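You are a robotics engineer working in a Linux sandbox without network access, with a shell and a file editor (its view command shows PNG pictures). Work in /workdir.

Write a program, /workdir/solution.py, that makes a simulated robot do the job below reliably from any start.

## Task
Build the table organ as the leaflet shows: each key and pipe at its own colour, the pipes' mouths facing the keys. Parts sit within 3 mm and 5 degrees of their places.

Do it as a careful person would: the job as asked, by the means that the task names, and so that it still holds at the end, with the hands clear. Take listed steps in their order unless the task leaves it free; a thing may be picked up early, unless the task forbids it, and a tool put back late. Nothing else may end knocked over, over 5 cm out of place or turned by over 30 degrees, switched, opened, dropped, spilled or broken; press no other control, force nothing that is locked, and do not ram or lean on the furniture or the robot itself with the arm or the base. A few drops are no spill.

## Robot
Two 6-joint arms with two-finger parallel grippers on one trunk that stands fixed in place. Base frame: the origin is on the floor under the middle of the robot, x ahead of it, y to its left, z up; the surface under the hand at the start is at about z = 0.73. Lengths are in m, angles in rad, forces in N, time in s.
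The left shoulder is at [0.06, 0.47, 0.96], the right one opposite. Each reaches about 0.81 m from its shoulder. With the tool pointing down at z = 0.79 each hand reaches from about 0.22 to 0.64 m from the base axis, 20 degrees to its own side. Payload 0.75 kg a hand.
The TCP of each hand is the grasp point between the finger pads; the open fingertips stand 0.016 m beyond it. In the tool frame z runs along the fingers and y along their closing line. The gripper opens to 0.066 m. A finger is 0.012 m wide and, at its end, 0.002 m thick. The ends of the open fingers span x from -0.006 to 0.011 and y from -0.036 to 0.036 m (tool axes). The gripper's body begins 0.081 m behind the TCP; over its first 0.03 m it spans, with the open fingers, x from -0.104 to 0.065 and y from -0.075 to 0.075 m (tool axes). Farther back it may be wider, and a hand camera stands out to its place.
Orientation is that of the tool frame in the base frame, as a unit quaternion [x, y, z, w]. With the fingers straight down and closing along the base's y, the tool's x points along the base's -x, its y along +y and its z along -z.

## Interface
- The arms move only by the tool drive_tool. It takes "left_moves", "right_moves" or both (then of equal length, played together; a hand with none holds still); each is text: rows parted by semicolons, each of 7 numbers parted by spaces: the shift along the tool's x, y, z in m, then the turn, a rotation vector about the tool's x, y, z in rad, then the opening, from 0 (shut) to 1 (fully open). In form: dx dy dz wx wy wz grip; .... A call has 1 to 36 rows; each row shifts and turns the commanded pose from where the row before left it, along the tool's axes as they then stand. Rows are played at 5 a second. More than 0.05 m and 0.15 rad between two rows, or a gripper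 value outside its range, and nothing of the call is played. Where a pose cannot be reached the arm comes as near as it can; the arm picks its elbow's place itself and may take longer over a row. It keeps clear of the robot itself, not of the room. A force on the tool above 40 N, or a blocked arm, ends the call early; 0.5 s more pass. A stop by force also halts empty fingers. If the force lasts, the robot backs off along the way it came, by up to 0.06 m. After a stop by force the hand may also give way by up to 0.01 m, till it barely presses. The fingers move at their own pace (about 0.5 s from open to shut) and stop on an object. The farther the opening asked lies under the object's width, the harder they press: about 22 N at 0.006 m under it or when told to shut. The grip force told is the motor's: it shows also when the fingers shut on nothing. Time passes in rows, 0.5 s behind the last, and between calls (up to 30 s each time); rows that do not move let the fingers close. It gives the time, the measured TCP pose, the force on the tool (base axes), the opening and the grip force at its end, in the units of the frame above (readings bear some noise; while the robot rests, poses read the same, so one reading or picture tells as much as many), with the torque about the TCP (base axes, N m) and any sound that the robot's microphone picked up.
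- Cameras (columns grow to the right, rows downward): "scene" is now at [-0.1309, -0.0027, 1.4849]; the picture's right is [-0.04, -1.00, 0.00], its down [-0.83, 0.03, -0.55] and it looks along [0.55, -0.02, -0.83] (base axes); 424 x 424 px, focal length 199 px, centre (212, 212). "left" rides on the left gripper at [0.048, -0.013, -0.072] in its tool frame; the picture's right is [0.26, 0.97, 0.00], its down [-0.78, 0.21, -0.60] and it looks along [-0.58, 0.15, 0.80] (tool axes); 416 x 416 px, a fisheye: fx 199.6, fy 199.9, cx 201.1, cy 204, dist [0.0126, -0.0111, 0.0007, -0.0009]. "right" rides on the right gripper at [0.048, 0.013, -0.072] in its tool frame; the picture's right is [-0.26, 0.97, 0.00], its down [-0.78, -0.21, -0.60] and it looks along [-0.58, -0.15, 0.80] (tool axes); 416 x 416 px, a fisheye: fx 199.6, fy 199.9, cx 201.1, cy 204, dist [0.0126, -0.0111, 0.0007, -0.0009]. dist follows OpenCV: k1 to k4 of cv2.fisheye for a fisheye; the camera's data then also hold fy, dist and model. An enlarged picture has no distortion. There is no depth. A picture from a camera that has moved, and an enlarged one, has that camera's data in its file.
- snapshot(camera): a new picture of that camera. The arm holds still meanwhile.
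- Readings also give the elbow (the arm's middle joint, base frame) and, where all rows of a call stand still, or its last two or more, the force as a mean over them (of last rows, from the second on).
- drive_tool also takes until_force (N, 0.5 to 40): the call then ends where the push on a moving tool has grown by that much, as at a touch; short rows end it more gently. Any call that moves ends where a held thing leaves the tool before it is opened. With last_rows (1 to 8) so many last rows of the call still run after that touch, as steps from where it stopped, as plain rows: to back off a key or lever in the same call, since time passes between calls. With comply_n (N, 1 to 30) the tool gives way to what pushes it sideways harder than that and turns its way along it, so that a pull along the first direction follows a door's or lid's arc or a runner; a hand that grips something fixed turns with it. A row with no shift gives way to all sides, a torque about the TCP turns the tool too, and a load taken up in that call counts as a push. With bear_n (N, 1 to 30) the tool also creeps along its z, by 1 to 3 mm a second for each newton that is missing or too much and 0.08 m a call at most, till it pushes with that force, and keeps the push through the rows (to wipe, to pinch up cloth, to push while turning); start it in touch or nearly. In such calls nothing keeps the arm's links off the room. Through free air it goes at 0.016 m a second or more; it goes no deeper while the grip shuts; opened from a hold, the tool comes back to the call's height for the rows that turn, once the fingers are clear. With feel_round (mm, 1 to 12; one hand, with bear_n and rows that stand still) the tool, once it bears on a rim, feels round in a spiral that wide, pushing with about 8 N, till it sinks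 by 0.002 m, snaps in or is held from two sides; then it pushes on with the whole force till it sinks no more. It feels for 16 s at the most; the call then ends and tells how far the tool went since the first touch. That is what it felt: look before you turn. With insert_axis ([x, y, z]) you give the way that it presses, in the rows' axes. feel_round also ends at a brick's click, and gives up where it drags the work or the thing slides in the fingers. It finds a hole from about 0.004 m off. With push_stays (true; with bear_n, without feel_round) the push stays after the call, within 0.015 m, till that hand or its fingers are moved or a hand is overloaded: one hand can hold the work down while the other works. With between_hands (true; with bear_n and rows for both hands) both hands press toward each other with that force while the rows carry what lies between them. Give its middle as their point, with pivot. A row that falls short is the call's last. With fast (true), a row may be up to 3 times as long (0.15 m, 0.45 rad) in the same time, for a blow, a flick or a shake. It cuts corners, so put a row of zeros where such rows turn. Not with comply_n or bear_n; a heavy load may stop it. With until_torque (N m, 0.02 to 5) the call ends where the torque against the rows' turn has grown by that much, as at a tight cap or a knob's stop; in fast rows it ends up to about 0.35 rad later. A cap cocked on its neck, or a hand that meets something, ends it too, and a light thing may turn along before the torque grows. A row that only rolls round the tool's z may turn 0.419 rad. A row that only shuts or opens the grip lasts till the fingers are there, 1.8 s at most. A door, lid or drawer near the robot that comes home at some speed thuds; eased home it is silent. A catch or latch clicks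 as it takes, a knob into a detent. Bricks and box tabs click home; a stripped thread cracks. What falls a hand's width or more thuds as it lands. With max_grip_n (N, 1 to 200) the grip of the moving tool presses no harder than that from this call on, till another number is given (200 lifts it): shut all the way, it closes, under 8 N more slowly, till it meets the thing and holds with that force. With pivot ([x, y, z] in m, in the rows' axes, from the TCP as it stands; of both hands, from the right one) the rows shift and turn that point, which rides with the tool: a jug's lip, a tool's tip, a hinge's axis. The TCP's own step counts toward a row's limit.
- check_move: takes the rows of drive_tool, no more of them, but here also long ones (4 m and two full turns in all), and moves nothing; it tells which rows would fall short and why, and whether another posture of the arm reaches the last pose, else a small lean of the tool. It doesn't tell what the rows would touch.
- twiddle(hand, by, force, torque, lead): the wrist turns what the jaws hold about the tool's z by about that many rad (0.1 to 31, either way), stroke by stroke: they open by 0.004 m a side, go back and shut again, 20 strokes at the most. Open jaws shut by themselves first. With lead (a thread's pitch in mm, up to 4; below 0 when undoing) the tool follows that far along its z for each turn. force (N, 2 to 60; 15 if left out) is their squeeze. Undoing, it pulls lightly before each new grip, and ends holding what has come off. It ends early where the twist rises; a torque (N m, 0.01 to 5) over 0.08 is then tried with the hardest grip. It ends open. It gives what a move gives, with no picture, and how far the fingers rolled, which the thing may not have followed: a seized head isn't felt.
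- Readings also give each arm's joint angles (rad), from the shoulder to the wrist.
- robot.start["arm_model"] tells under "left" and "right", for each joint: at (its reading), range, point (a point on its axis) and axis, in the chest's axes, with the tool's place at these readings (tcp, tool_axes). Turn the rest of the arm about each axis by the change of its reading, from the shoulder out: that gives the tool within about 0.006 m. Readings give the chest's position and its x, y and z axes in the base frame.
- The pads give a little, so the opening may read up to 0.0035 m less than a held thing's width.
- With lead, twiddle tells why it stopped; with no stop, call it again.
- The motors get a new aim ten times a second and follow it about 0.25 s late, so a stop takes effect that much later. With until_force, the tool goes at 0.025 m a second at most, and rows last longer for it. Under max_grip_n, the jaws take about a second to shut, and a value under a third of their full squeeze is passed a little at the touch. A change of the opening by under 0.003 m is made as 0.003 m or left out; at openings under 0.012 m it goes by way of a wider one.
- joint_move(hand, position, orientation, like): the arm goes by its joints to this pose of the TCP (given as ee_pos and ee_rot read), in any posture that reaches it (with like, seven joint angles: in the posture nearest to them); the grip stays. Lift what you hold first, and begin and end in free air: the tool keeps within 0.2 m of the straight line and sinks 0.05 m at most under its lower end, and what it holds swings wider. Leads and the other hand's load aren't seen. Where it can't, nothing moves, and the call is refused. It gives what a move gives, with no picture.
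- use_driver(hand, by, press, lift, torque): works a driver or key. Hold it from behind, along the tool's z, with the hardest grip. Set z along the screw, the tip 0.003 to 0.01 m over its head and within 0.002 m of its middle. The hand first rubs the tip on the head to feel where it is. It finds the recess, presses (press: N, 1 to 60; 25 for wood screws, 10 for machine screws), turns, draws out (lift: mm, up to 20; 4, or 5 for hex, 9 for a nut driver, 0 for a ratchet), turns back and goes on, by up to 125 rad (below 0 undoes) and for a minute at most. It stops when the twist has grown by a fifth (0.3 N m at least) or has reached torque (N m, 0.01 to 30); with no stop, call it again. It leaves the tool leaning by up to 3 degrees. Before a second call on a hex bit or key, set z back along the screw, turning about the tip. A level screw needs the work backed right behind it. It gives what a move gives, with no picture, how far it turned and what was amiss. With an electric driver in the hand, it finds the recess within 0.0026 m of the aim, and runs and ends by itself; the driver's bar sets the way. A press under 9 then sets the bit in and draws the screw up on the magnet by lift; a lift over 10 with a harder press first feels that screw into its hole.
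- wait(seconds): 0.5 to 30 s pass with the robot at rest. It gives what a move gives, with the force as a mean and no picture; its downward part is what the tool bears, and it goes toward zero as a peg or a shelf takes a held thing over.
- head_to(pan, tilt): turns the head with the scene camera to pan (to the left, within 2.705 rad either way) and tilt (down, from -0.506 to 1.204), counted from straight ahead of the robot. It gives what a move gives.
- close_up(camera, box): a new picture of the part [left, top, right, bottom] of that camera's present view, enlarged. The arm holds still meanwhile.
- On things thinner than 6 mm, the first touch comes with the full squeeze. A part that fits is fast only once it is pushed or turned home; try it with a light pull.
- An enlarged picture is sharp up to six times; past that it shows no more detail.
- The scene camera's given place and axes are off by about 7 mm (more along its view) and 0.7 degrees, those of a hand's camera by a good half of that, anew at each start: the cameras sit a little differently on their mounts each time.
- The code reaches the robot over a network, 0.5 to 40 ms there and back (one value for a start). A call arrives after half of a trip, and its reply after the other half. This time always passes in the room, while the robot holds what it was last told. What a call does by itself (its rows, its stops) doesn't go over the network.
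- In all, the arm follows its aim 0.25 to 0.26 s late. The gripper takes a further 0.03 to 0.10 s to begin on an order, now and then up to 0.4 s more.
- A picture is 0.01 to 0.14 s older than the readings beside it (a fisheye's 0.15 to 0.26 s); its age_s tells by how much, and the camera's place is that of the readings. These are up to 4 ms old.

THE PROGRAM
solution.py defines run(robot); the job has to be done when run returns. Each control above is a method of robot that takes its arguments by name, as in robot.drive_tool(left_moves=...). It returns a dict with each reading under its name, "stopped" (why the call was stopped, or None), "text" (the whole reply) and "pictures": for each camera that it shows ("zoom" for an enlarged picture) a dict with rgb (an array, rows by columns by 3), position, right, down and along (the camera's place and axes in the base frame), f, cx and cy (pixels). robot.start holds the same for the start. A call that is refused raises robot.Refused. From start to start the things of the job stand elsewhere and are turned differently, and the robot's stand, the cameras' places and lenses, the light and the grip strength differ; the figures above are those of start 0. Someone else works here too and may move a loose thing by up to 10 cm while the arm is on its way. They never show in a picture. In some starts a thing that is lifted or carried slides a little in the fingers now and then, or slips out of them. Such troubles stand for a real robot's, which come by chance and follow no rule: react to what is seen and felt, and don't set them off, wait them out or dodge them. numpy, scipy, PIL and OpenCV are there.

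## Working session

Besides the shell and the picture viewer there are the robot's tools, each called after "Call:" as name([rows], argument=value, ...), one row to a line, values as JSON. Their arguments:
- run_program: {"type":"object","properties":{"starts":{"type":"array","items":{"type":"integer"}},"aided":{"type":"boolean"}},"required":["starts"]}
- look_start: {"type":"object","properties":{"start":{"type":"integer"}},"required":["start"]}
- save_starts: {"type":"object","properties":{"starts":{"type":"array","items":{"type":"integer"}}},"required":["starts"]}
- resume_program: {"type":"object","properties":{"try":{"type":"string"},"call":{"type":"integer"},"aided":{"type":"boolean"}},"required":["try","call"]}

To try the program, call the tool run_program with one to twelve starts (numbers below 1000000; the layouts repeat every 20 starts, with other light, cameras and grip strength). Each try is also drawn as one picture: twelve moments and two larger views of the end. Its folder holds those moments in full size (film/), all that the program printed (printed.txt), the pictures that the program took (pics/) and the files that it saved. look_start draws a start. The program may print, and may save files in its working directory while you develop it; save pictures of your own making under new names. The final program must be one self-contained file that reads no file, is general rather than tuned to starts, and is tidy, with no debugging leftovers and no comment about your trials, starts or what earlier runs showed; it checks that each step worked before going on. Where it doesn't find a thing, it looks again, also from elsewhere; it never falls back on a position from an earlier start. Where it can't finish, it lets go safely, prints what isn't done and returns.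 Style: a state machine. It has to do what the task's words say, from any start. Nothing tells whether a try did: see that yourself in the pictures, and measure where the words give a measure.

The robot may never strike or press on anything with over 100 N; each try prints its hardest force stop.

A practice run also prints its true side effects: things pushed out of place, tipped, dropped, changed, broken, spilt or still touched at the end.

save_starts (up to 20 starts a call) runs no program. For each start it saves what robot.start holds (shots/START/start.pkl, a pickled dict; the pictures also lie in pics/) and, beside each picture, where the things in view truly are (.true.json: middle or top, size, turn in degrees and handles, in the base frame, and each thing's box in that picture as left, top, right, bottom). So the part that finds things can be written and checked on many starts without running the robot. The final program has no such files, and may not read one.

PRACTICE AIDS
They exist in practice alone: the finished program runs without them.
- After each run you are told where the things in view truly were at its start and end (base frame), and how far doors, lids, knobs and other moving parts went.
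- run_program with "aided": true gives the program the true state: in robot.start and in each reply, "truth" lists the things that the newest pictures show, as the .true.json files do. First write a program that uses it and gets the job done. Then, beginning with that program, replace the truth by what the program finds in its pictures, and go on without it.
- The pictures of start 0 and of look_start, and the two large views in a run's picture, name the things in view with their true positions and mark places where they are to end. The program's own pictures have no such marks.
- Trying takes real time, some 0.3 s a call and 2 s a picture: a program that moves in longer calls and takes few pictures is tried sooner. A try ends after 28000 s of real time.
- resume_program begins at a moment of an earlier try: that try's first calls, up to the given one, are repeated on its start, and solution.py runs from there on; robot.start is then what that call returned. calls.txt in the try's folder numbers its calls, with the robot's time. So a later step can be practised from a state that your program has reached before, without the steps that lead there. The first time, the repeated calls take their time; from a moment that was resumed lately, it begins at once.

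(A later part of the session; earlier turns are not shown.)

```bash
cd /workdir && cat parts/80_job.py
```

```text
# ---------------------------------------------------------------- the job

MOST_SETBACKS = 8
MOST_PULLS = 4
MOST_STATES = 1000
CHEST_TOP = Boxes.of(((-0.16, -0.06, 0), (0.16, 0.06, 0.04)))


class Job:
    """The state machine. Each state does one step and returns the next state, or None at the end."""

    def __init__(self, robot):
        self.robot, self.worker = robot, Worker(robot)
        self.scene, self.planner = self.worker.scene, self.worker.planner
        self.part = self.placer = None
        self.lane, self.sought, self.inspected, self.pulls = Boxes(), set(), 0, 0
        self.setbacks = {part: 0 for part in self.scene.parts + [None]}

    @property
    def arm(self):
        """The arm that holds a part, or None."""
        return next((arm for arm in self.scene.arms if arm.part), None)

    def run(self):
        state = self.begin
        for _ in range(MOST_STATES):
            try:
                state = state()
            except (Trouble, self.robot.Refused, ValueError) as trouble:
                self.count(trouble)
                state = self.regain if isinstance(trouble, Astray) else self.recover
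            if state is None or self.setbacks[None] >= MOST_SETBACKS:
                break
        self.leave()

    def count(self, trouble):
        """Books a setback on the part at hand, or on the whole job once that part has been given up."""
        print(f"Setback: {trouble}.")
        if self.setbacks[self.part] > MOST_SETBACKS:
            self.part = None
        self.setbacks[self.part] += 1
        self.worker.shun()

    def open(self, thing):
        """Whether a thing hasn't been given up."""
        return self.setbacks.get(thing, 0) < MOST_SETBACKS

    def begin(self):
        self.scene.aim_head()
        return self.survey

    def survey(self):
        """Finds everything with the head's camera, the hands out of its way."""
        scene = self.scene
        for arm in scene.arms:
            self.worker.park(arm)
        view = scene.overview()
        scene.mark_deck(view)
        scene.check(view)
        scene.search(view)
        if scene.chest.T is None:
            self.worker.look_around()
        if scene.chest.T is None:
            raise Trouble("the chest isn't to be seen")
        scene.mark_clutter(view)
        if not scene.calibrated:
            return self.calibrate
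        if self.arm:
            return self.carry
        return self.look_around if any(thing is self.part or thing not in self.sought for thing in scene.missing()) else self.arrange

    def calibrate(self):
        self.worker.calibrate()
        self.scene.mark_table(self.scene.overview())
        for thing in self.scene.loose()[1:]:
            thing.T = None
        return self.survey

    def look_around(self):
        self.sought = set(self.scene.missing())
        self.worker.look_around()
        return self.arrange

    def arrange(self):
        """Pulls the chest nearer if a place on it is out of reach, after laying aside what is in its way."""
        chest, self.lane = self.scene.chest, Boxes()
        slots_free = not any(part.kind == "bridge" for part in self.scene.riders(chest))
        pull = slots_free and self.pulls < MOST_PULLS and self.planner.pull()
        if not pull or self.setbacks[None] > MOST_SETBACKS / 2:
            return self.choose
        self.part = None
        self.lane = sum((chest.shape.boxes.moved(between(pull[0].T, pull[1].T, t)) for t in (0.3, 0.6, 1.0)), Boxes())
        for blocker in self.planner.lying_in(self.lane):
            return self.clear_away(blocker)
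        self.pulls += 1
        self.worker.pull_chest(*pull)
        return self.survey

    def clear_away(self, blocker):
        self.worker.pick(self.planner.aside_hold(blocker, self.lane), blocker)
        return self.lay_aside

    def choose(self):
        """Takes up the next part in the leaflet's order. Each finished step of the leaflet is inspected first."""
        parts, self.worker.trying = self.scene.parts, None
        upheld = all(part.seat is not None or self.open(part) for part in parts if part.name == "pipe rack")
        todo = [part for part in parts if part.seat is None and self.open(part) and (upheld or part.kind != "pipe")]
        self.part, step = (todo[0], todo[0].step) if todo else (None, parts[-1].step + 1)
        if step > self.inspected:
            return self.inspect
        self.inspected = step
        pipes = [part for part in todo if part.step == step and part.kind == "pipe"]
        if pipes and all(pipe.T is not None for pipe in pipes):
            self.part = next((pipe for pipe in pipes if pipe.handled), None) or self.planner.first_pipe(pipes)
        if self.part and self.part.T is None:
            self.part.not_at.clear()
            self.part.handled |= self.setbacks[self.part] > 1
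            raise Trouble(f"the {self.part.name} isn't to be seen")
        return self.part and self.fetch

    def fetch(self):
        """Picks the part up, or what is in its way. A pipe that merely leans in its holes is set upright instead."""
        scene, part = self.scene, self.part
        known, view = len(scene.missing()), scene.overview()
        scene.check(view)
        if len(scene.missing()) > known:
            return self.survey
        for stray in self.planner.lying_in(CHEST_TOP.moved(scene.chest.T), part) if self.setbacks[part] < MOST_SETBACKS / 2 else ():
            if not leaning(stray, inv(scene.chest.T) @ stray.T) and self.planner.picks(stray):
                return self.clear_away(stray)
        self.worker.examine(part)
        leans = leaning(part, inv(scene.chest.T) @ part.T)
        if leans and self.setbacks[part] < MOST_SETBACKS - 2:
            for hold in self.planner.touches(part):
                self.placer = hold.arm
                self.worker.straighten(hold, part)
                return self.verify
        picks = self.planner.picks(part)
        if not picks:
            self.lane = part.boxes().grown(0.04)
            for blocker in self.planner.lying_in(self.lane, part):
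                if self.planner.picks(part, blocker) and self.planner.picks(blocker):
                    return self.clear_away(blocker)
            picks = self.planner.picks(part, slack=0.7)
        if not picks:
            if not leans:
                scene.rule_out(view, part)
            raise Trouble(f"no hand can reach the {part.name}")
        self.worker.pick(self.planner.first_hold(part, picks), part)
        return self.carry

    def carry(self):
        """Sets the held part in its place, or passes it to the hand that can."""
        arm = self.arm
        if arm.part is not self.part or not self.open(self.part) or arm.planned.leans:
            return self.lay_aside
        plan = self.planner.next_holds(arm)
        if not plan:
            self.count(f"the {self.part.name} can't be taken to its place as it is held")
            return self.lay_aside
        if len(plan) == 2:
            self.worker.hand_over(*plan)
            return self.carry
        self.placer = arm
        self.worker.place(plan[0])
        return self.verify

    def verify(self):
        """Checks that the part that was let go sits in its place."""
        scene, worker, part = self.scene, self.worker, self.part
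        _, D = worker.find_on_chest(scene.hand_view(self.placer), part)
        if part.unsure or not in_place(part, D):
            worker.park(self.placer)
            D = worker.confirm(part, *worker.find_on_chest(scene.head_view(apply(scene.chest.T, ORGAN)), part))
        self.record(part, D)
        return self.choose

    def record(self, part, D):
        part.T = None if D is None else self.scene.chest.T @ D
        part.seat = D if in_place(part, D) else None
        if part.seat is None:
            raise Trouble(f"the {part.name} doesn't sit right")

    def recover(self):
        """After a setback: goes on with what is still in a hand, else looks at the table anew."""
        self.regain()
        return self.carry if self.arm and self.scene.chest.T is not None else self.survey

    def regain(self):
        """Takes the hands clear, and looks at the table anew."""
        for arm in sorted(self.scene.arms, key=lambda a: a.part is not None):
            arm.settle()
            if arm.part and arm.width < EMPTY_GRIP:
                arm.part.T = arm.part = None
            arm.unlock()
            self.worker.withdraw(arm)
        return self.survey

    def lay_aside(self):
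        """Puts down a part that is in the way, is held askew or won't go into its place."""
        self.worker.set_down(self.arm, self.lane)
        return self.survey

    def inspect(self):
        """Looks the organ over with the hands clear. A part that has come out of its place is taken up again."""
        scene, worker = self.scene, self.worker
        for arm in scene.arms:
            worker.park(arm)
        view = scene.head_view(apply(scene.chest.T, ORGAN))
        seated = [part for part in scene.parts if part.seat is not None]
        free = [part for part in seated if self.open(part) and not any(other.locks(part) for other in seated)]
        for self.part, sighting in [(part, worker.find_on_chest(view, part)) for part in free if scene.in_sight(view, part)]:
            if not in_place(self.part, sighting[1]):
                self.record(self.part, worker.confirm(self.part, *sighting))
        self.inspected += 1
        return self.choose

    def leave(self):
        """Frees the hands as gently as may be, takes them clear and tells what isn't done."""
        for arm in self.scene.arms:
            try:
                if arm.part:
                    self.worker.let_down(arm)
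                self.worker.park(arm)
            except (Trouble, self.robot.Refused) as trouble:
                print(f"Setback: {trouble}.")
        undone = [part.name for part in self.scene.parts if part.seat is None]
        print("Not in place: " + ", ".join(undone) + "." if undone else "The organ is built.")


def run(robot):
    Job(robot).run()
```

```bash
cd /workdir && cat parts/50_scene.py
```

```text
# ---------------------------------------------------------------- what is where

HEAD_TILT = 0.9
DECK_EDGE = np.array([0.176, 0, 0.835])
DECK = Boxes.of(((-0.3, -0.7, 0.772), DECK_EDGE + 0.7 * Y))
DECK_SHADOW = 0.235
TABLE_REACH = (0.95, 0.75)
FREE_TABLE = ((0.27, -0.5), (0.72, 0.5))
FIXTURES = Boxes.of(((-1, -2, 0), (2, 2, TABLE)), ((-0.2, -0.07, 0), (-0.06, 0.07, 1.38)), ((-0.22, -0.12, 1.38), (-0.03, 0.12, 1.6)),
                    ((-0.02, 0.39, 0), (0.13, 0.55, 0.96)), ((-0.02, -0.55, 0), (0.13, -0.39, 0.96)))
ANY_PIPE = Boxes.of(((-0.018, -0.018, 0), (0.018, 0.018, PIPE_HEIGHTS[0] * MM)))
ON_TABLE = spread((4, 4, 0.5), (0.3, 0.3, 3))
IN_HAND = spread((1.5, 0.6, 1.5), (0.45, 2.5, 0.45))
SLIPPED = spread((7, 1, 7), (0.7, 12, 0.7))
JUST_SEEN = spread(0.5, 0.1)
HAND_ERROR = spread(2.5, 0.6)
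FIT_FLOOR = spread(0.12, 0.05)
ROUGHLY = spread((8, 8, 0.5), (0.3, 0.3, 8))
ASKEW = spread(7, 10)
LEDGES = (10, 40, CHEST_HEIGHT + 2, CHEST_HEIGHT + 22)
LEAST_SHARE = 0.12
WOODS = ("oak", "pine")


class Astray(Trouble):
    """The chest has to be found anew."""


class Gone(Trouble):
    """A hand's camera doesn't show the thing that it reaches for."""


def upright(cov, T):
    """A spread along the base's axes, expressed in the frame of a thing at T."""
    return carried(cov, pose(T[:3, :3]))


def grounded(view, thing, T):
    """If T is nearly a resting pose: that pose, on the camera's ray through the thing. A picture tells little about depth."""
    for rest in thing.rests + thing.falls:
        floor = T @ inv(rest.T)
        if tilt_of(floor) < 4 * DEG and abs(floor[2, 3] - TABLE) < 0.009:
            ray = apply(T, thing.surface.mean(0)) - view.T[:3, 3]
            return levelled(shift(*ray * (TABLE - floor[2, 3]) / ray[2]) @ floor, TABLE) @ rest.T
    return T


def likeliest(view, thing, groups, cover):
    """The two poses of each group that agree best with a picture, the best first."""
    scored = [sorted(((rough_score(view, thing.shape, inv(view.T) @ T, cover), T) for T in group), key=lambda g: -g[0]) for group in groups]
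    return [T for score, T in sorted((g for group in scored for g in group[:2]), key=lambda g: -g[0]) if score > 0.12]


def guesses(view, rests, level, patches):
    """For each patch of a thing's paint in the picture, the resting poses that put the thing, or a part of it, there."""
    for rest in rests:
        mark = apply(rest.T, rest.mark)
        for pixels in patches[rest.paint]:
            points = view.on_level(pixels[::1 + len(pixels) // 600], level + mark[2])[:, :2]
            middle, (sizes, axes) = points.mean(0), np.linalg.eigh(np.cov(points.T))
            if not 0.4 < np.sqrt(12 * sizes[1]) / rest.length < 1.6 or (np.abs(middle) > TABLE_REACH).any():
                continue
            slips = [-back * MM * X[:2] for back in (range(0, 17, 4) if points[:, 0].min() < DECK_SHADOW else [0])]
            if rest.axis is None:
                toward = view.T[:2, 3] - middle
                yaws = np.arctan2(toward[0], -toward[1]) + np.arange(-60, 61, 15) * DEG
            else:
                axis, along = rest.T[:3, :3] @ rest.axis, (points - middle) @ axes[:, 1]
                yaws = np.arctan2(axes[1, 1], axes[0, 1]) - np.arctan2(axis[1], axis[0]) + np.array([0, np.pi])
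                ends = (along.min() + rest.length / 2, along.max() - rest.length / 2) if np.ptp(along) < 0.85 * rest.length else ()
                slips += [slip + end * axes[:, 1] for slip in slips for end in ends]
            if rest.paint == "oak":
                yaws, slips = yaws[0] + np.arange(-15, 16, 5) * DEG, np.array(list(product(range(-16, 33, 8), range(-20, 21, 10)))) * MM
            yield [flat(*middle + slip, level, yaw) @ shift(*-mark[:2]) @ rest.T for yaw in yaws for slip in slips]


class Scene:
    """The robot's picture of the table, and the cameras that keep it true."""

    def __init__(self, robot):
        self.robot = robot
        self.arms = [Arm(robot, side) for side in SIDES]
        self.chest, self.stand, self.parts = make_chest(), make_stand(), make_parts()
        self.clutter = Boxes.of(((0.25, -0.7, TABLE), (0.9, 0.7, 0.96)))
        self.table, self.deck = np.array(FREE_TABLE), DECK
        self.white = {name: white_of(picture["rgb"], ROBOT_BLACK[name]) for name, picture in robot.start["pictures"].items()}
        self.head, self.head_error, self.calibrated = None, np.eye(4), False

    def fit_mount(self, arm, pictures):
        """Finds how a hand's camera sits from the fingers' silhouette, which is what is dark in all its pictures."""
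        light = np.max([picture["rgb"] for picture in pictures], 0) / np.minimum(self.white[arm.side], 255)
        view, T = View({**pictures[0], "rgb": np.interp(light, (0.42, 1), (0.22, 1))}, np.ones(3)), inv(CAMERA_MOUNTS[arm.side])
        fit = locate(view, finger_outline(arm.width), T, carried(spread((2.3, 2.3, 5), 0.25), T), Boxes(), tries=4)
        if fit.share > 0.7:
            arm.mount = inv(fit.T)

    def fit_offsets(self, sights, head_sight=None):
        """Fits the joints' offsets, the head camera's error and the chest's pose to views of the chest."""
        start = levelled(self.chest.T, TABLE + CHEST_HEIGHT * MM)
        prior = np.r_[np.tile((0.014, 0.018, 0.018, 0.035, 0.035, 0.035), 2), 0.005, 0.005, 0.008, [0.007] * 3, 0.03, 0.03, 0.05]

        def misfit(camera, chest, seen, cov):
            return np.linalg.solve(np.linalg.cholesky(cov + FIT_FLOOR), to_twist(inv(camera @ seen) @ chest))

        def residuals(x):
            chest, out = start @ flat(x[18], x[19], 0, x[20]), [x / prior]
            for arm, q, seen, cov in sights:
                camera = tool_at(arm.side, q + x[:12].reshape(2, 6)[self.arms.index(arm)]) @ arm.mount
                out.append(misfit(camera, chest, seen, cov + carried(spread(1.1, 0.3), seen)))
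            if head_sight:
                out.append(misfit(head_sight[0] @ from_twist(x[12:18]), chest, *head_sight[1:]))
            return np.concatenate(out)

        x = np.zeros(21)
        for loss in ("linear", "soft_l1"):
            x = least_squares(residuals, x, x_scale=prior, loss=loss, f_scale=2.5, ftol=1e-4).x
        for arm, offset in zip(self.arms, x[:12].reshape(2, 6)):
            arm.offset = offset
        if head_sight:
            self.head_error, self.calibrated = from_twist(x[12:18]), True
            self.chest.T = start @ flat(x[18], x[19], 0, x[20])

    def other(self, arm):
        return self.arms[arm is self.arms[0]]

    def by_distance(self, point):
        """The arms, the one nearer to a point first."""
        return sorted(self.arms, key=lambda arm: np.linalg.norm(point - shoulder_of(arm.side)))

    def solids(self, *but):
        """The boxes of all known things, both arms and the robot's deck."""
        return sum((t.boxes() for t in [self.chest, self.stand] + self.parts + self.arms if t not in but), self.deck)

    def obstacles(self, *but):
        """Also the clutter, and the places where a missing part may be: the stand's open holes, and where it seemed to be."""
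        unseen = any(p.kind == "pipe" and p.T is None and not p.handled for p in self.parts)
        hidden = [ANY_PIPE.moved(self.stand.T @ shift(*hole)) for hole in self.open_holes()] if unseen else []
        hidden += [part.shape.boxes.moved(T) for part in self.parts if part.T is None for T in part.not_at]
        return sum(hidden, FIXTURES + self.clutter + self.solids(*but))

    def open_holes(self):
        """The holes of the stand in which no known pipe is."""
        known = [part.T[:3, 3] for part in self.parts if part.kind == "pipe" and part.T is not None]
        holes = STAND_HOLES if self.stand.T is not None else []
        return [hole for hole in holes if all(np.linalg.norm(apply(self.stand.T, hole) - foot) > 0.025 for foot in known)]

    def put(self, thing, T):
        """Records a pose. What is seated on the chest goes with it."""
        thing.T = T
        for part in self.riders(thing):
            part.T = None if T is None else T @ part.seat

    def hand_view(self, arm):
        arm.settle()
        view = View(self.robot.snapshot(camera=arm.side)["pictures"][arm.side], self.white[arm.side])
        view.T, view.cov = arm.T @ arm.mount, HAND_ERROR
        return view

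    def aim_head(self):
        self.robot.head_to(pan=0.0, tilt=HEAD_TILT)
        self.robot.wait(seconds=0.5)
        self.head = View(self.robot.snapshot(camera="scene")["pictures"]["scene"], self.white["scene"])

    def head_picture(self, box):
        for arm in self.arms:
            arm.settle()
        return self.robot.close_up(camera="scene", box=[int(v) for v in box])["pictures"]["zoom"]

    def from_head(self, picture):
        view = View(picture, self.white["scene"])
        view.T, view.cov = view.read @ self.head_error, spread(1.5, 0.15) if self.calibrated else view.cov
        return view

    def head_view(self, points):
        """An enlarged picture of the head camera that shows the points."""
        uv = self.head.project(apply(inv(self.head.read @ self.head_error), points))
        size = int(np.clip(np.ptp(uv, axis=0).max() + 10, 70, 300))
        corner = np.clip((uv.min(0) + uv.max(0) - size) / 2, 0, self.head.image.shape[0] - size).astype(int)
        return self.from_head(self.head_picture([*corner, *corner + size]))

    def sight_chest(self, *more):
        """A view of the head camera that shows the chest and some more points, and the chest's fit in it."""
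        view = self.head_view(np.vstack([apply(self.chest.T, self.chest.surface), *more]))
        fit = self.measure(view, self.chest, ON_TABLE)
        if not fit or apart(fit.T, self.chest.T)[0] > 0.02:
            raise Astray("the chest isn't where it was")
        return view, fit

    def overview(self):
        """The whole table in three enlarged pictures side by side."""
        size = min(int(0.64 * self.head.focal[0]), self.head.image.shape[1] // 3)
        left, top = np.round(self.head.centre - (1.5 * size, 0.48 * size))
        tiles = [self.head_picture([left + k * size, top, left + (k + 1) * size, top + size]) for k in range(3)]
        return self.from_head({**tiles[0], "rgb": np.hstack([tile["rgb"] for tile in tiles])})

    def riders(self, thing):
        return [part for part in self.parts if part.seat is not None and thing is self.chest]

    def shape_of(self, thing):
        """The chest is seen with what is seated on it, and the pipe rack adds to its edges."""
        shape = thing.shape
        for part in self.riders(thing):
            shape = shape.joined(part.shape, part.seat, part.name == "pipe rack")
        return shape

    def cover(self, view, thing):
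        """What else may hide a thing from a camera, in that camera's frame."""
        cover = self.solids(thing, *self.riders(thing)).moved(inv(view.T))
        return cover.only(cover.distances(np.zeros(3)) > LENS_ROOM)

    def measure(self, view, thing, cov, T=None, least=0.5, in_hand=False, fewest=20):
        """Fits a thing that is expected at T (else where it was last seen). The fit's pose is in the base frame."""
        seen_at = inv(view.T) @ (thing.T if T is None else T)
        cov = cov if in_hand else cov + carried(view.cov, seen_at)
        shape, cover = self.shape_of(thing), self.cover(view, thing)
        fit = locate(view, shape, seen_at, cov, cover)
        if thing.long and view.from_afar and not in_hand and fit.share < 0.92:
            fit = slid(view, shape, fit, cov, cover)
        fit.T = view.T @ fit.T
        return fit if fit.share >= least and fit.found >= fewest else None

    def identify(self, view, thing, cov, in_hand=False):
        """Looks for the front of an unsure thing. Gives the turn by which its pose was put right."""
        fits = [(fit, turn) for turn in (thing.twins if thing.unsure else ())
                if (fit := self.measure(view, thing, carried(cov, turn), thing.T @ turn, in_hand=in_hand))]
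        if not fits:
            return np.eye(4)
        fit, fitted = max(fits, key=lambda pair: pair[0].score)
        seen_at, cover = inv(view.T) @ fit.T @ inv(fitted), self.cover(view, thing)
        return self.reconsider(thing, [thing.front.support(view, seen_at @ turn, cover) for turn in thing.twins])

    def reconsider(self, thing, more_support):
        """Takes a thing to be turned as its best supported twin. Gives the turn."""
        support = thing.support + more_support
        order = np.argsort(-support, kind="stable")
        turn = thing.twins[order[0]]
        thing.T, thing.support, thing.twins = thing.T @ turn, support[order], [inv(turn) @ thing.twins[k] for k in order]
        for arm in self.arms:
            if arm.part is thing:
                arm.grasp = inv(turn) @ arm.grasp
        return turn

    def showing(self, view, thing):
        """How many points of a thing's outline a camera should see."""
        line = Outline(view, self.shape_of(thing), inv(view.T) @ thing.T, self.cover(view, thing))
        return (line.inner != line.outer).sum()

    def in_sight(self, view, thing):
        return self.showing(view, thing) > 35

    def in_holes(self, view, thing):
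        """For each hole of the stand over which a pipe's band or lip shows, the poses of that pipe in it."""
        rest = thing.rests[0]
        for hole in self.open_holes() if rest.axis is None else ():
            poses = (flat(*apply(self.stand.T, hole), yaw) for yaw in np.arange(0, 360, 15) * DEG)
            yield [T for T in poses if (view.T[:3, 3] - T[:3, 3]) @ T[:3, 1] < 0.05
                   and any(view.shows(rest.paint, apply(T, mark), 0.012) for mark in (rest.mark, np.r_[rest.mark[:2], LIP_HEIGHT]))]

    def credible(self, view, thing, fit, askew):
        """Whether a fit rests on edges of all directions, has its own colour, isn't ruled out and, if askew, has something to lean on.

        A pose that shows clearly is ruled out only by a second failure there.
        """
        if thing in self.parts and tilt_of(fit.T) < 30 * DEG and thing.front.mistakable(view, inv(view.T) @ fit.T, self.cover(view, thing)):
            return False
        points = apply(fit.T, thing.surface)
        failures = sum(np.abs(thing.extent(fit.T) - thing.extent(T)).max() < 0.008 for T in thing.not_at)
        leans = self.solids(thing, *self.arms).clearance(points) < 0.01
        sunk = self.deck.clearance(points) < -0.004 or self.chest.boxes().clearance(points) < -0.012
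        return fit.least_share > LEAST_SHARE and failures <= (fit.share > 0.75) and (not askew or leans and not sunk)

    def patches(self, view, paint):
        """The patches of a paint that aren't the robot nor, if it is a wood, a known part."""
        known = self.arms + [part for part in self.parts if part.kind != "key" and paint in WOODS]
        return view.blobs(paint, sum((t.boxes() for t in known), self.deck).grown(0.002), 15 if paint == "oak" else 1)

    def find(self, view, thing, fallen=False):
        """Searches a whole picture for a thing as it is laid out on the table, or else as it may have fallen."""
        patches = {paint: self.patches(view, paint) for paint in {rest.paint for rest in thing.rests + thing.falls * fallen}}
        ways = [(self.in_holes(view, thing), ROUGHLY), (guesses(view, thing.rests, TABLE, patches), ROUGHLY)]
        if fallen and thing.falls:
            ways += [(guesses(view, thing.falls, TABLE, patches), ROUGHLY + spread(1, 2))]
            ways += [([[self.chest.T @ home for home in thing.homes]] if self.chest.T is not None else [], ASKEW)]
            ways += [(guesses(view, thing.rests + thing.falls, TABLE + level * MM, patches), ASKEW) for level in LEDGES]
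        best = None
        for groups, cov in ways:
            for T in likeliest(view, thing, groups, self.deck.moved(inv(view.T)))[:4]:
                fit = self.measure(view, thing, upright(cov, T), T)
                if fit and (best is None or fit.merit > 1.04 * best.merit) and self.credible(view, thing, fit, cov is ASKEW):
                    best = fit
                if best and best.share > 0.75 and not fallen:
                    return best
        return best

    def loose(self):
        """The things that stand by themselves, in the order in which they hide each other."""
        parts = [p for p in self.parts if p.seat is None and all(arm.part is not p for arm in self.arms)]
        return [self.chest] + sorted(parts, key=lambda p: p.kind == "pipe" and p.surface[:, 2].max()) + [self.stand]

    def missing(self):
        return [thing for thing in self.loose() if thing.T is None]

    def check(self, view):
        """Forgets the poses of loose things that the view shows to be gone."""
        for thing in self.loose():
            if thing.T is not None and self.in_sight(view, thing):
                fit = self.measure(view, thing, upright(ON_TABLE, thing.T))
                self.put(thing, grounded(view, thing, fit.T) if fit else None)

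    def search(self, view):
        """Looks for the things whose poses aren't known: twice, as one that is found helps to find the next."""
        for thing in self.missing():
            fit = not thing.handled and self.find(view, thing)
            if fit and fit.share > 0.75:
                self.discover(view, thing, fit)
        for thing in self.missing():
            fit = self.find(view, thing, fallen=thing.handled)
            if fit:
                self.discover(view, thing, fit)

    def discover(self, view, thing, fit):
        """Records a thing that was found. Another that was taken to be at that very spot has to be sought again."""
        for other in self.parts:
            if not other.handled and other.T is not None and apart(other.T, fit.T)[0] < 0.012:
                other.T = None
        self.put(thing, grounded(view, thing, fit.T))
        if thing.handled:
            thing.support = np.zeros(len(thing.twins))
            self.identify(view, thing, spread(1.5, 1))

    def rule_out(self, view, thing):
        """Forgets a pose at which a thing can't be taken, and searches a picture for another."""
        thing.not_at.append(thing.T)
        thing.T = None
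        self.search(view)

    def mark_deck(self, view):
        """Moves the robot's dark deck to where its front edge shows."""
        xs, ys = np.arange(-0.04, 0.04, 0.0005), np.linspace(-0.42, 0.42, 43)
        points = DECK_EDGE + np.array([[(x, y, 0) for y in ys] for x in xs])
        light = view.sample(view.tones[..., 2], view.project(apply(inv(view.T), points))) > -0.8
        slope, offset = siegelslopes(xs[light.argmax(0)], ys)
        self.deck = DECK.moved(flat(offset, 0, 0, -slope))

    def mark_table(self, view):
        """Draws the bounds of the free table in to short of its edges, where a picture turns darker all along a line."""
        xs, ys, steps = np.linspace(0.3, 0.6, 31), np.linspace(-0.5, 0.5, 51), np.arange(0, 0.25, 0.005)
        for end, axis, across, along in ((0, 0, 0.42 - steps, ys), (0, 1, -0.5 - steps, xs), (1, 1, 0.5 + steps, xs)):
            points = np.array([[(*np.roll((a, b), axis), TABLE) for b in along] for a in across])
            light = view.sample(view.tones[..., 2], view.project(apply(inv(view.T), points)))
            darker = np.percentile(light[:-4] - light[4:], 40, axis=1) > 0.08
            self.table[end, axis] = across[max(0, np.r_[darker, True].argmax() - 2)]

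    def mark_clutter(self, view):
        """Whatever else shows at the back of the table (the leaflet, say) counts as a tall obstacle."""
        light = view.tones[..., 2]
        marked = (cv2.morphologyEx(light, cv2.MORPH_BLACKHAT, np.ones((7, 7))) > 0.13) | (np.abs(view.tones[..., 0]) > 0.25)
        feet = view.on_level(np.argwhere(view.clear_of(self.solids().grown(0.012), marked))[:, ::-1], TABLE)
        feet = feet[(feet[:, 0] > 0.5) & (feet[:, 0] < 0.85) & (np.abs(feet[:, 1]) < 0.6)]
        self.clutter = Boxes()
        for y in np.arange(-0.6, 0.6, 0.03):
            xs = np.sort(feet[(feet[:, 1] >= y) & (feet[:, 1] < y + 0.03), 0])
            if len(xs) > 12:
                self.clutter += Boxes.of(*[((xs[4] + back, y, TABLE), (xs[4] + 0.15, y + 0.03, TABLE + top))
                                           for back, top in ((0, 0.08), (0.015, 0.16), (0.03, 0.26))])
```

```bash
cd /workdir && cat v2.sh; grep -n "depth" parts/25_things.py parts/20_parts.py | head -20; sed -n 1,200p parts/10_geometry.py | grep -n "def hide" -A14; cat rp.py | head -70
```

```text
#!/bin/bash
# v2.sh RUN START: terse log
W=400 /workdir/v.sh $1 $2 | grep -vE "^ [0-9]+ \[|onchest.*[0-9] $" | sed -E 's/ q\[[^]]*\]//g; s/ cost/ c/g; s/tip//g; s/right \[/R[/g; s/left \[/L[/g; s/; the commanded pose.*//; s/ x\[[^]]* (-?)[0-9.]+\]/ x\1/g; s/gap/g/g; s/joint_move it found.*//; s/ off \[.*//' | cut -c1-${W:-130}
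parts/25_things.py:126:    """A thing with a home (in the chest's frame), which its feet enter straight down over depth.
parts/25_things.py:132:    def __init__(self, kind, name, shape, rests, falls, home, depth, feet, grasps, spare, core, front, turns=()):
parts/25_things.py:136:        self.kind, self.depth, self.feet, self.grasps, self.spare = kind, depth * MM, np.array(feet) * MM, grasps, spare
155:    def hide(self, points):
156-        """Which points the boxes hide from the origin."""
157-        if not len(self.T):
158-            return np.zeros(len(points), bool)
159-        eye = self.local(np.zeros((1, 3)))
160-        ray = self.local(points) - eye
161-        ray[np.abs(ray) < 1e-9] = 1e-9
162-        a, b = (-self.half[:, None] - eye) / ray, (self.half[:, None] - eye) / ray
163-        enter, leave = np.minimum(a, b).max(2), np.maximum(a, b).min(2)
164-        return ((enter < leave) & (enter < 1) & (leave > 0)).any(0)
165-
166-    def surface(self, step):
167-        """Points on the boxes' faces."""
168-        out = []
169-        for T, half in zip(self.T, self.half):
# replay: exec after setting sys.argv[1]=RUN.START ; at(n) -> worker, view
import sys,re; ARG=sys.argv[:]
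exec(open('show.py').read().rsplit("if __name__",1)[0])
class FR: pass
TXT=open(run+'/full.txt').read()
def at(n,over=False):
    R=FR(); R.start=pickle.load(open('shots/%d/start.pkl'%(int(ARG[1].split('.')[1])%20),'rb')); w=Worker(R); sc=w.scene; sc.white=L['fits'][0]['white']; sc.calibrated=True; sc.clutter=Boxes()
    line=re.search(r'calibrated \[\d+\] (.*)',TXT)[1]; v=np.array(re.findall(r'-?\d+\.?\d*',line),float)*1e-3
    for k,a in enumerate(sc.arms):
        a.offset=v[6*k:6*k+6]; a.mount=CAMERA_MOUNTS[a.side]@from_twist(v[12+6*k:18+6*k])
        M=[m for m in L['moves'] if m[0]==a.side and m[5]<=n]; a.read=M[-1][3]
    sc.head_error=from_twist(v[24:30]); P={t.name:t for t in sc.loose()}
    for f in L['fits']:
        if f['pic']<=n and f['ok']: P[f['name']].T=f['cam']@f['T']
    for p in sc.parts:
        if p.T is not None and in_place(p,inv(sc.chest.T)@p.T): p.seat=inv(sc.chest.T)@p.T
    sc.head=viewof(_pc[0])
    if over or 1:
        m=int(re.findall(r"survey \[(\d+)\]",TXT)[1]); tiles=[loadpic(picfile(m-2+k)) for k in range(3)]; sc.mark_deck(sc.from_head({**tiles[0],"rgb":np.hstack([t["rgb"] for t in tiles])}))
    if over:
        tiles=[loadpic(picfile(n-2+k)) for k in range(3)]; return w,sc.from_head({**tiles[0],'rgb':np.hstack([t['rgb'] for t in tiles])})
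    view=viewof(n)
    if view.from_afar: return w,sc.from_head(view.picture)
    a=sc.arms['right' in picfile(n)]; view.T,view.cov=a.T@a.mount,HAND_ERROR
    return w,view
def txt(T): return None if T is None else ((T[:3,3]*1e3).round(0).tolist(),(Rotation.from_matrix(T[:3,:3]).as_euler('ZXY')/DEG).round(0).tolist())
```

```bash
cd /workdir && cat parts/25_things.py
```

```text
SURE = 0.3
LEANS = (-12, 12, -24, 24)


class Grasp:
    """A tool pose in a part's frame, the part's width between the fingers, and how awkward the hold is.

    A grasp that leans off the part's faces holds it askew, somewhere between itself and the grasp square.
    """

    def __init__(self, T, width, cost=0.0):
        self.T, self.width, self.cost, self.square = T, width, cost, self
        self.body = apply(T, -0.1 * Z)

    @property
    def leans(self):
        return self.square is not self


def grasps_on(spots, axis, width, approach, tilts, leans=()):
    """Grasps that close along an axis, or lean off it, with the fingertips as deep as the spots (mm, with a cost)."""
    found = []
    for (spot, cost), tilt, closing in product(spots, tilts, (axis, -axis)):
        for lean in (0, *leans):
            turn = Rotation.from_rotvec(np.cross(axis, approach) * lean * DEG) * Rotation.from_rotvec(axis * tilt * DEG)
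            y, z = turn.apply([closing, approach])
            R = np.column_stack([np.cross(y, z), y, z])
            corner = 5.2 * abs(np.sin(tilt * DEG)) + 0.3 * width * abs(np.sin(lean * DEG))
            T = pose(R, (spot - corner * approach) * MM - R @ FINGERTIP)
            found.append(Grasp(T, width * MM, cost + (tilt / 70) ** 2 + abs(lean) / 8))
            if lean:
                found[-1].square = found[-2].square
    return found


class Rest:
    """A way to rest, and the patch of paint (at mark, in mm) by which the thing is then found."""

    def __init__(self, R, height, paint, mark, axis=None, length=0):
        self.T, self.paint, self.mark = pose(R, Z * height * MM), paint, np.array(mark) * MM
        self.axis, self.length = axis, length * MM


class Front:
    """The face that tells a part from its look-alike turns: points on it (mm) have a paint where other faces are plain."""

    def __init__(self, points, normal, paint, plain):
        self.points, self.normal, self.paint, self.plain = np.array(list(points)) * MM, normal, PAINT[paint], PAINT[plain]

    def facing(self, T, cover):
        """How squarely a camera sees each point, with the part at T in its frame."""
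        rays = apply(T, self.points)
        return -rays @ T[:3, :3] @ self.normal / np.linalg.norm(rays, axis=1) * ~cover.hide(rays)

    def shown(self, view, T, cover, paints):
        """How much a picture shows of each of some paints at the points, from 0 to 1."""
        rays = apply(T, self.points)
        uv, gloom = view.project(rays), np.interp(np.linalg.norm(rays, axis=1), *HAND_SHADOW)
        tones, seen = view.sample(view.tones, uv[None])[0], (self.facing(T, cover) > 0.25) * view.covers(uv)
        return np.array([np.mean(likeness(tones, paint, view.ceiling, gloom=gloom) * seen) for paint in paints])

    def support(self, view, T, cover):
        """From 1 where a picture shows the paint at all the points, to -1 where it shows them plain."""
        painted, plain = self.shown(view, T, cover, (self.paint, self.plain))
        return painted - plain if abs(painted - plain) > SURE / 2 else 0.0

    def mistakable(self, view, T, cover):
        """Whether a picture may as well show the colour of another note at the points."""
        notes = self.shown(view, T, cover, range(len(COLOURS)))
        return self.paint < len(notes) and np.delete(notes, self.paint).max() > max(0.05, notes[self.paint] / 2)


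class Legs(Front):
    """What tells a bridge from its bar turned upside down: teak shows at points on the legs, but not beside them."""

    def __init__(self, bar):
        super().__init__(product((-SLOT_X, SLOT_X), (-11, 11), (5, 13)), -Z, "teak", "teak")
        self.bar = bar

    def facing(self, T, cover):
        """Legs show best from the side. Before another thing they tell nothing, as that may be of teak too."""
        rays = apply(T, self.points)
        clear = ~self.bar.moved(T).hide(rays) & ~cover.grown(0.004).hide(10 * rays)
        return np.linalg.norm(np.cross(rays, T[:3, 2]), axis=1) / np.linalg.norm(rays, axis=1) * clear

    def support(self, view, T, cover):
        on, *beside = (self.shown(view, T @ shift(x), cover, [self.paint])[0] for x in (0, -0.025, 0.025))
        return 2 * (on - max(beside)) if on - max(beside) > SURE / 4 else 0.0


class Thing:
    """Something on the table. T is its pose in the base frame, or None while that isn't known.

    rests are the ways in which it is laid out, falls those in which it may land. Once it has been lost
    from sight after being handled, it may lie in any of its look-alike turns, the twins, and support
    tells how much speaks for each. not_at are the poses at which it seemed to be, but couldn't be taken.
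    """

    def __init__(self, name, shape, rests, falls=()):
        self.name, self.shape, self.rests, self.falls = name, shape, rests, list(falls)
        self.surface = shape.boxes.surface(0.015)
        self.long = np.ptp(self.surface[:, 0]) > 0.3
        self.T, self.handled, self.twins, self.support, self.not_at = None, False, [np.eye(4)], np.ones(1), []

    @property
    def unsure(self):
        return len(self.twins) > 1 and self.support[0] < SURE

    def likely_poses(self):
        return [self.T @ turn for turn, support in zip(self.twins, self.support) if support >= self.support[0]]

    def width_support(self, line, width):
        """-1 for each twin that isn't that wide along a line, if there is one that is."""
        wrong = np.array([abs(2 * np.abs(line @ turn[:3, :3]) @ self.shape.boxes.half[0] - width) > 0.003 for turn in self.twins])
        return -1.0 * (wrong & ~wrong.all())

    def boxes(self):
        return Boxes() if self.T is None else self.shape.boxes.moved(self.T)

    def extent(self, T):
        points = apply(T, self.surface)
        return np.array([points.min(0), points.max(0)])


class Part(Thing):
    """A thing with a home (in the chest's frame), which its feet enter straight down over depth.

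    seat is its pose on the chest once it is built in. spare grasps serve when it has fallen over.
    core is a point midway between each pair of faces that the fingers may grip.
    """

    def __init__(self, kind, name, shape, rests, falls, home, depth, feet, grasps, spare, core, front, turns=()):
        super().__init__(name, shape, rests, falls)
        self.core, self.front = np.array(core) * MM, front
        self.twins += [pose(R, self.core - R @ self.core) for R in turns]
        self.kind, self.depth, self.feet, self.grasps, self.spare = kind, depth * MM, np.array(feet) * MM, grasps, spare
        self.square = [g for g in grasps if not g.leans]
        self.homes = [flat(*np.array(home) * MM, yaw) for yaw in ((0, np.pi) if kind == "bridge" else (0,))]
        self.seat, self.step = None, 0

    def home_near(self, D):
        return min(self.homes, key=lambda home: apart(home, D)[1])

    def locks(self, other):
        """Whether this part, once seated, keeps the hands from lifting another out."""
        return self.name == "key rail" and other.kind == "key" or self.kind == "pipe" and other.kind == "bridge"

    def squared(self, T):
        """The tool pose T on this part as the flat pads make it: square to two faces, with the part in their middle."""
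        line, tip = max((X, Y, Z, -X, -Y, -Z), key=lambda axis: axis @ T[:3, 1]), apply(T, FINGERTIP)
        R = Rotation.align_vectors([line], [T[:3, 1]])[0].as_matrix() @ T[:3, :3]
        return pose(R, tip + line * (line @ (self.core - tip)) - R @ FINGERTIP)


def make_chest():
    return Thing("chest", chest_shape(), [Rest(np.eye(3), CHEST_HEIGHT, "teak", (0, 0, -8), X, 360)])


def wall_grasps():
    """Grasps of the chest by the wall between a slot and the end beside it."""
    spots = [((side * (SLOT_X + 11.7), y, -7), 0) for side in (-1, 1) for y in (RAIL_Y, RACK_Y)]
    return grasps_on(spots, X, 10.6, -Z, (0, -15, 15, -30, 30))


def make_stand():
    return Thing("pipe stand", stand_shape(), [Rest(np.eye(3), 0, "oak", (0, 0, 30), X, 230)])


def camera_height(grasp):
    return apply(grasp.T, CAMERA_MOUNTS["left"][:3, 3] * (1, 0, 1))[2]


def make_key(i):
    """From a grasp that holds the hand's camera low, little but the key's end is seen."""
    colour, tilts, along = COLOURS[i], (0, -12, 12, -24, 24, -34, 34, -44, 44), (-32, -14, 10, 32)
    grasps = grasps_on([((0, y, 4.5), abs(y) / 200) for y in along], X, 20, -Z, tilts, LEANS)
    for end in (-1, 1):
        grasps += grasps_on([((0, 32 * end, 4.5), 0.2)], X, 20, -Z, (-54 * end, -64 * end))
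    for grasp in grasps:
        grasp.cost += max(0, 2 - camera_height(grasp) / 0.03) ** 2
    grasps = [grasp for grasp in grasps if camera_height(grasp.square) > 0.028]
    spare = grasps_on([((0, y, 11), 0) for y in along], X, 20, Z, tilts[:7], LEANS)
    for side in (-1, 1):
        spare += grasps_on([((-5 * side, y, 7), 0) for y in (-28, 10, 32)], Z, 15, -side * X, tilts[:7], LEANS)
    rests = [Rest(np.eye(3), 0, colour, (0, y, 11), Y, length) for y, length in ((17, 55), (8, 80))]
    falls = [Rest(Ry(side * 90 * DEG), 10, colour, (-6 * side, 0, 7), Y, 88) for side in (-1, 1)]
    falls.append(Rest(Ry(np.pi), 15.5, colour, (0, 0, 3), Y, 88))
    front = Front(product((-5, 0, 5), range(-38, -15, 5), [16]), Z, "ivory", colour)
    turns = [Ry(roll * DEG) @ Rz(end * DEG) for roll in (0, 180, -90, 90) for end in (0, 180)]
    return Part("key", colour + " key", key_shape(colour), rests, falls, (NOTE_X[i], KEY_Y, 0), 12,
                [(0, 2, 0), (0, 32, 0)], grasps, spare, (0, 0, 7.3), front, turns[1:])


def make_bridge(name, paint, legs, height, y, **finish):
    tilts, along = (0, -15, 15, -30, 30, -42, 42, -52, 52), (0, -36, 36, -72, 72)
    grasps = grasps_on([((x, 0, legs - 4), (x / 80) ** 2) for x in along], Y, 32, -Z, tilts, LEANS)
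    spare = grasps_on([((x, 0, height - 2.5), (x / 80) ** 2) for x in along], Y, 32, Z, tilts[:5], LEANS)
    for side in (-1, 1):
        spots = [((x, -4 * side, (legs + height) / 2), (x / 80) ** 2) for x in along]
        spare += grasps_on(spots, Z, height - legs, -side * Y, tilts[:5], LEANS)
    rests = [Rest(np.eye(3), 0, paint, (0, 0, height - 2), X, 328)]
    falls = [Rest(Rx(side * 90 * DEG), 16, paint, (0, 6 * side, height - 4), X, 328) for side in (-1, 1)]
    falls.append(Rest(Rx(np.pi), height, paint, (0, 0, legs + 2), X, 304))
    shape = bridge_shape(paint, legs, height, **finish)
    return Part("bridge", name, shape, rests, falls, (0, y, -10), 10, [-SLOT_X * X, SLOT_X * X], grasps, spare,
                (0, 0, (legs + height) / 2), Legs(shape.boxes.only(slice(1))), [Rx(np.pi)])


def make_pipe(i):
    colour, width, height = COLOURS[i], PIPE_WIDTHS[i], PIPE_HEIGHTS[i]
    tilts = (0, -20, 20, -35, 35, -50, 50, -65, 65, -80, 80)
    spots = [((0, 0, height - d), d / 200) for d in (20, 40, 62)]
    grasps = grasps_on(spots, X, width, -Z, tilts) + grasps_on(spots, Y, width, -Z, tilts)
    for side in (-1, 1):
        shallow = [((0, -4.5 * side, height - d), 0.3) for d in (20, 40)]
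        grasps += grasps_on(shallow, X, width, -Z, side * np.array([50, 65, 80]))
    spare = []
    for axis, approach in ((X, Y), (X, -Y), (Y, X), (Y, -X)):
        spots = [(z * Z + (width / 2 - 6) * approach, 0) for z in (75, height / 2 + 23, height - 20)]
        spare += grasps_on(spots, axis, width, approach, tilts[:5], LEANS)
    rests = [Rest(np.eye(3), 6, colour, (0, -width / 2, height - 11), None, width)]
    falls = [Rest(Rx(90 * DEG) @ Rz(k * 90 * DEG), width / 2, "pine", (0, 0, height / 2 + 23), Z, height - 46) for k in range(4)]
    front = Front(product((-4, 0, 4), [-width / 2], (53, 59, height - 13, height - 9)), -Y, colour, "pine")
    return Part("pipe", colour + " pipe", pipe_shape(colour, width, height), rests, falls, (NOTE_X[i], RACK_Y, -10), 40,
                [(0, 0, 0), (0, 0, 30)], grasps, spare, (0, 0, 0), front, [Rz(k * 90 * DEG) for k in (1, 2, 3)])


def make_parts():
    """All parts, in the leaflet's order and numbered by its steps."""
    rail = make_bridge("key rail", "black", 27, 37, RAIL_Y, rounding=0.45)
    rack = make_bridge("pipe rack", "pine", 32, 40, RACK_Y, hole=15.8)
    keys, pipes = [make_key(i) for i in range(8)], [make_pipe(i) for i in range(8)]
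    steps = keys[:4], keys[4:], [rail], [rack], pipes[:4], pipes[4:]
    for number, step in enumerate(steps):
        for part in step:
            part.step = number
    return sum(steps, [])
```

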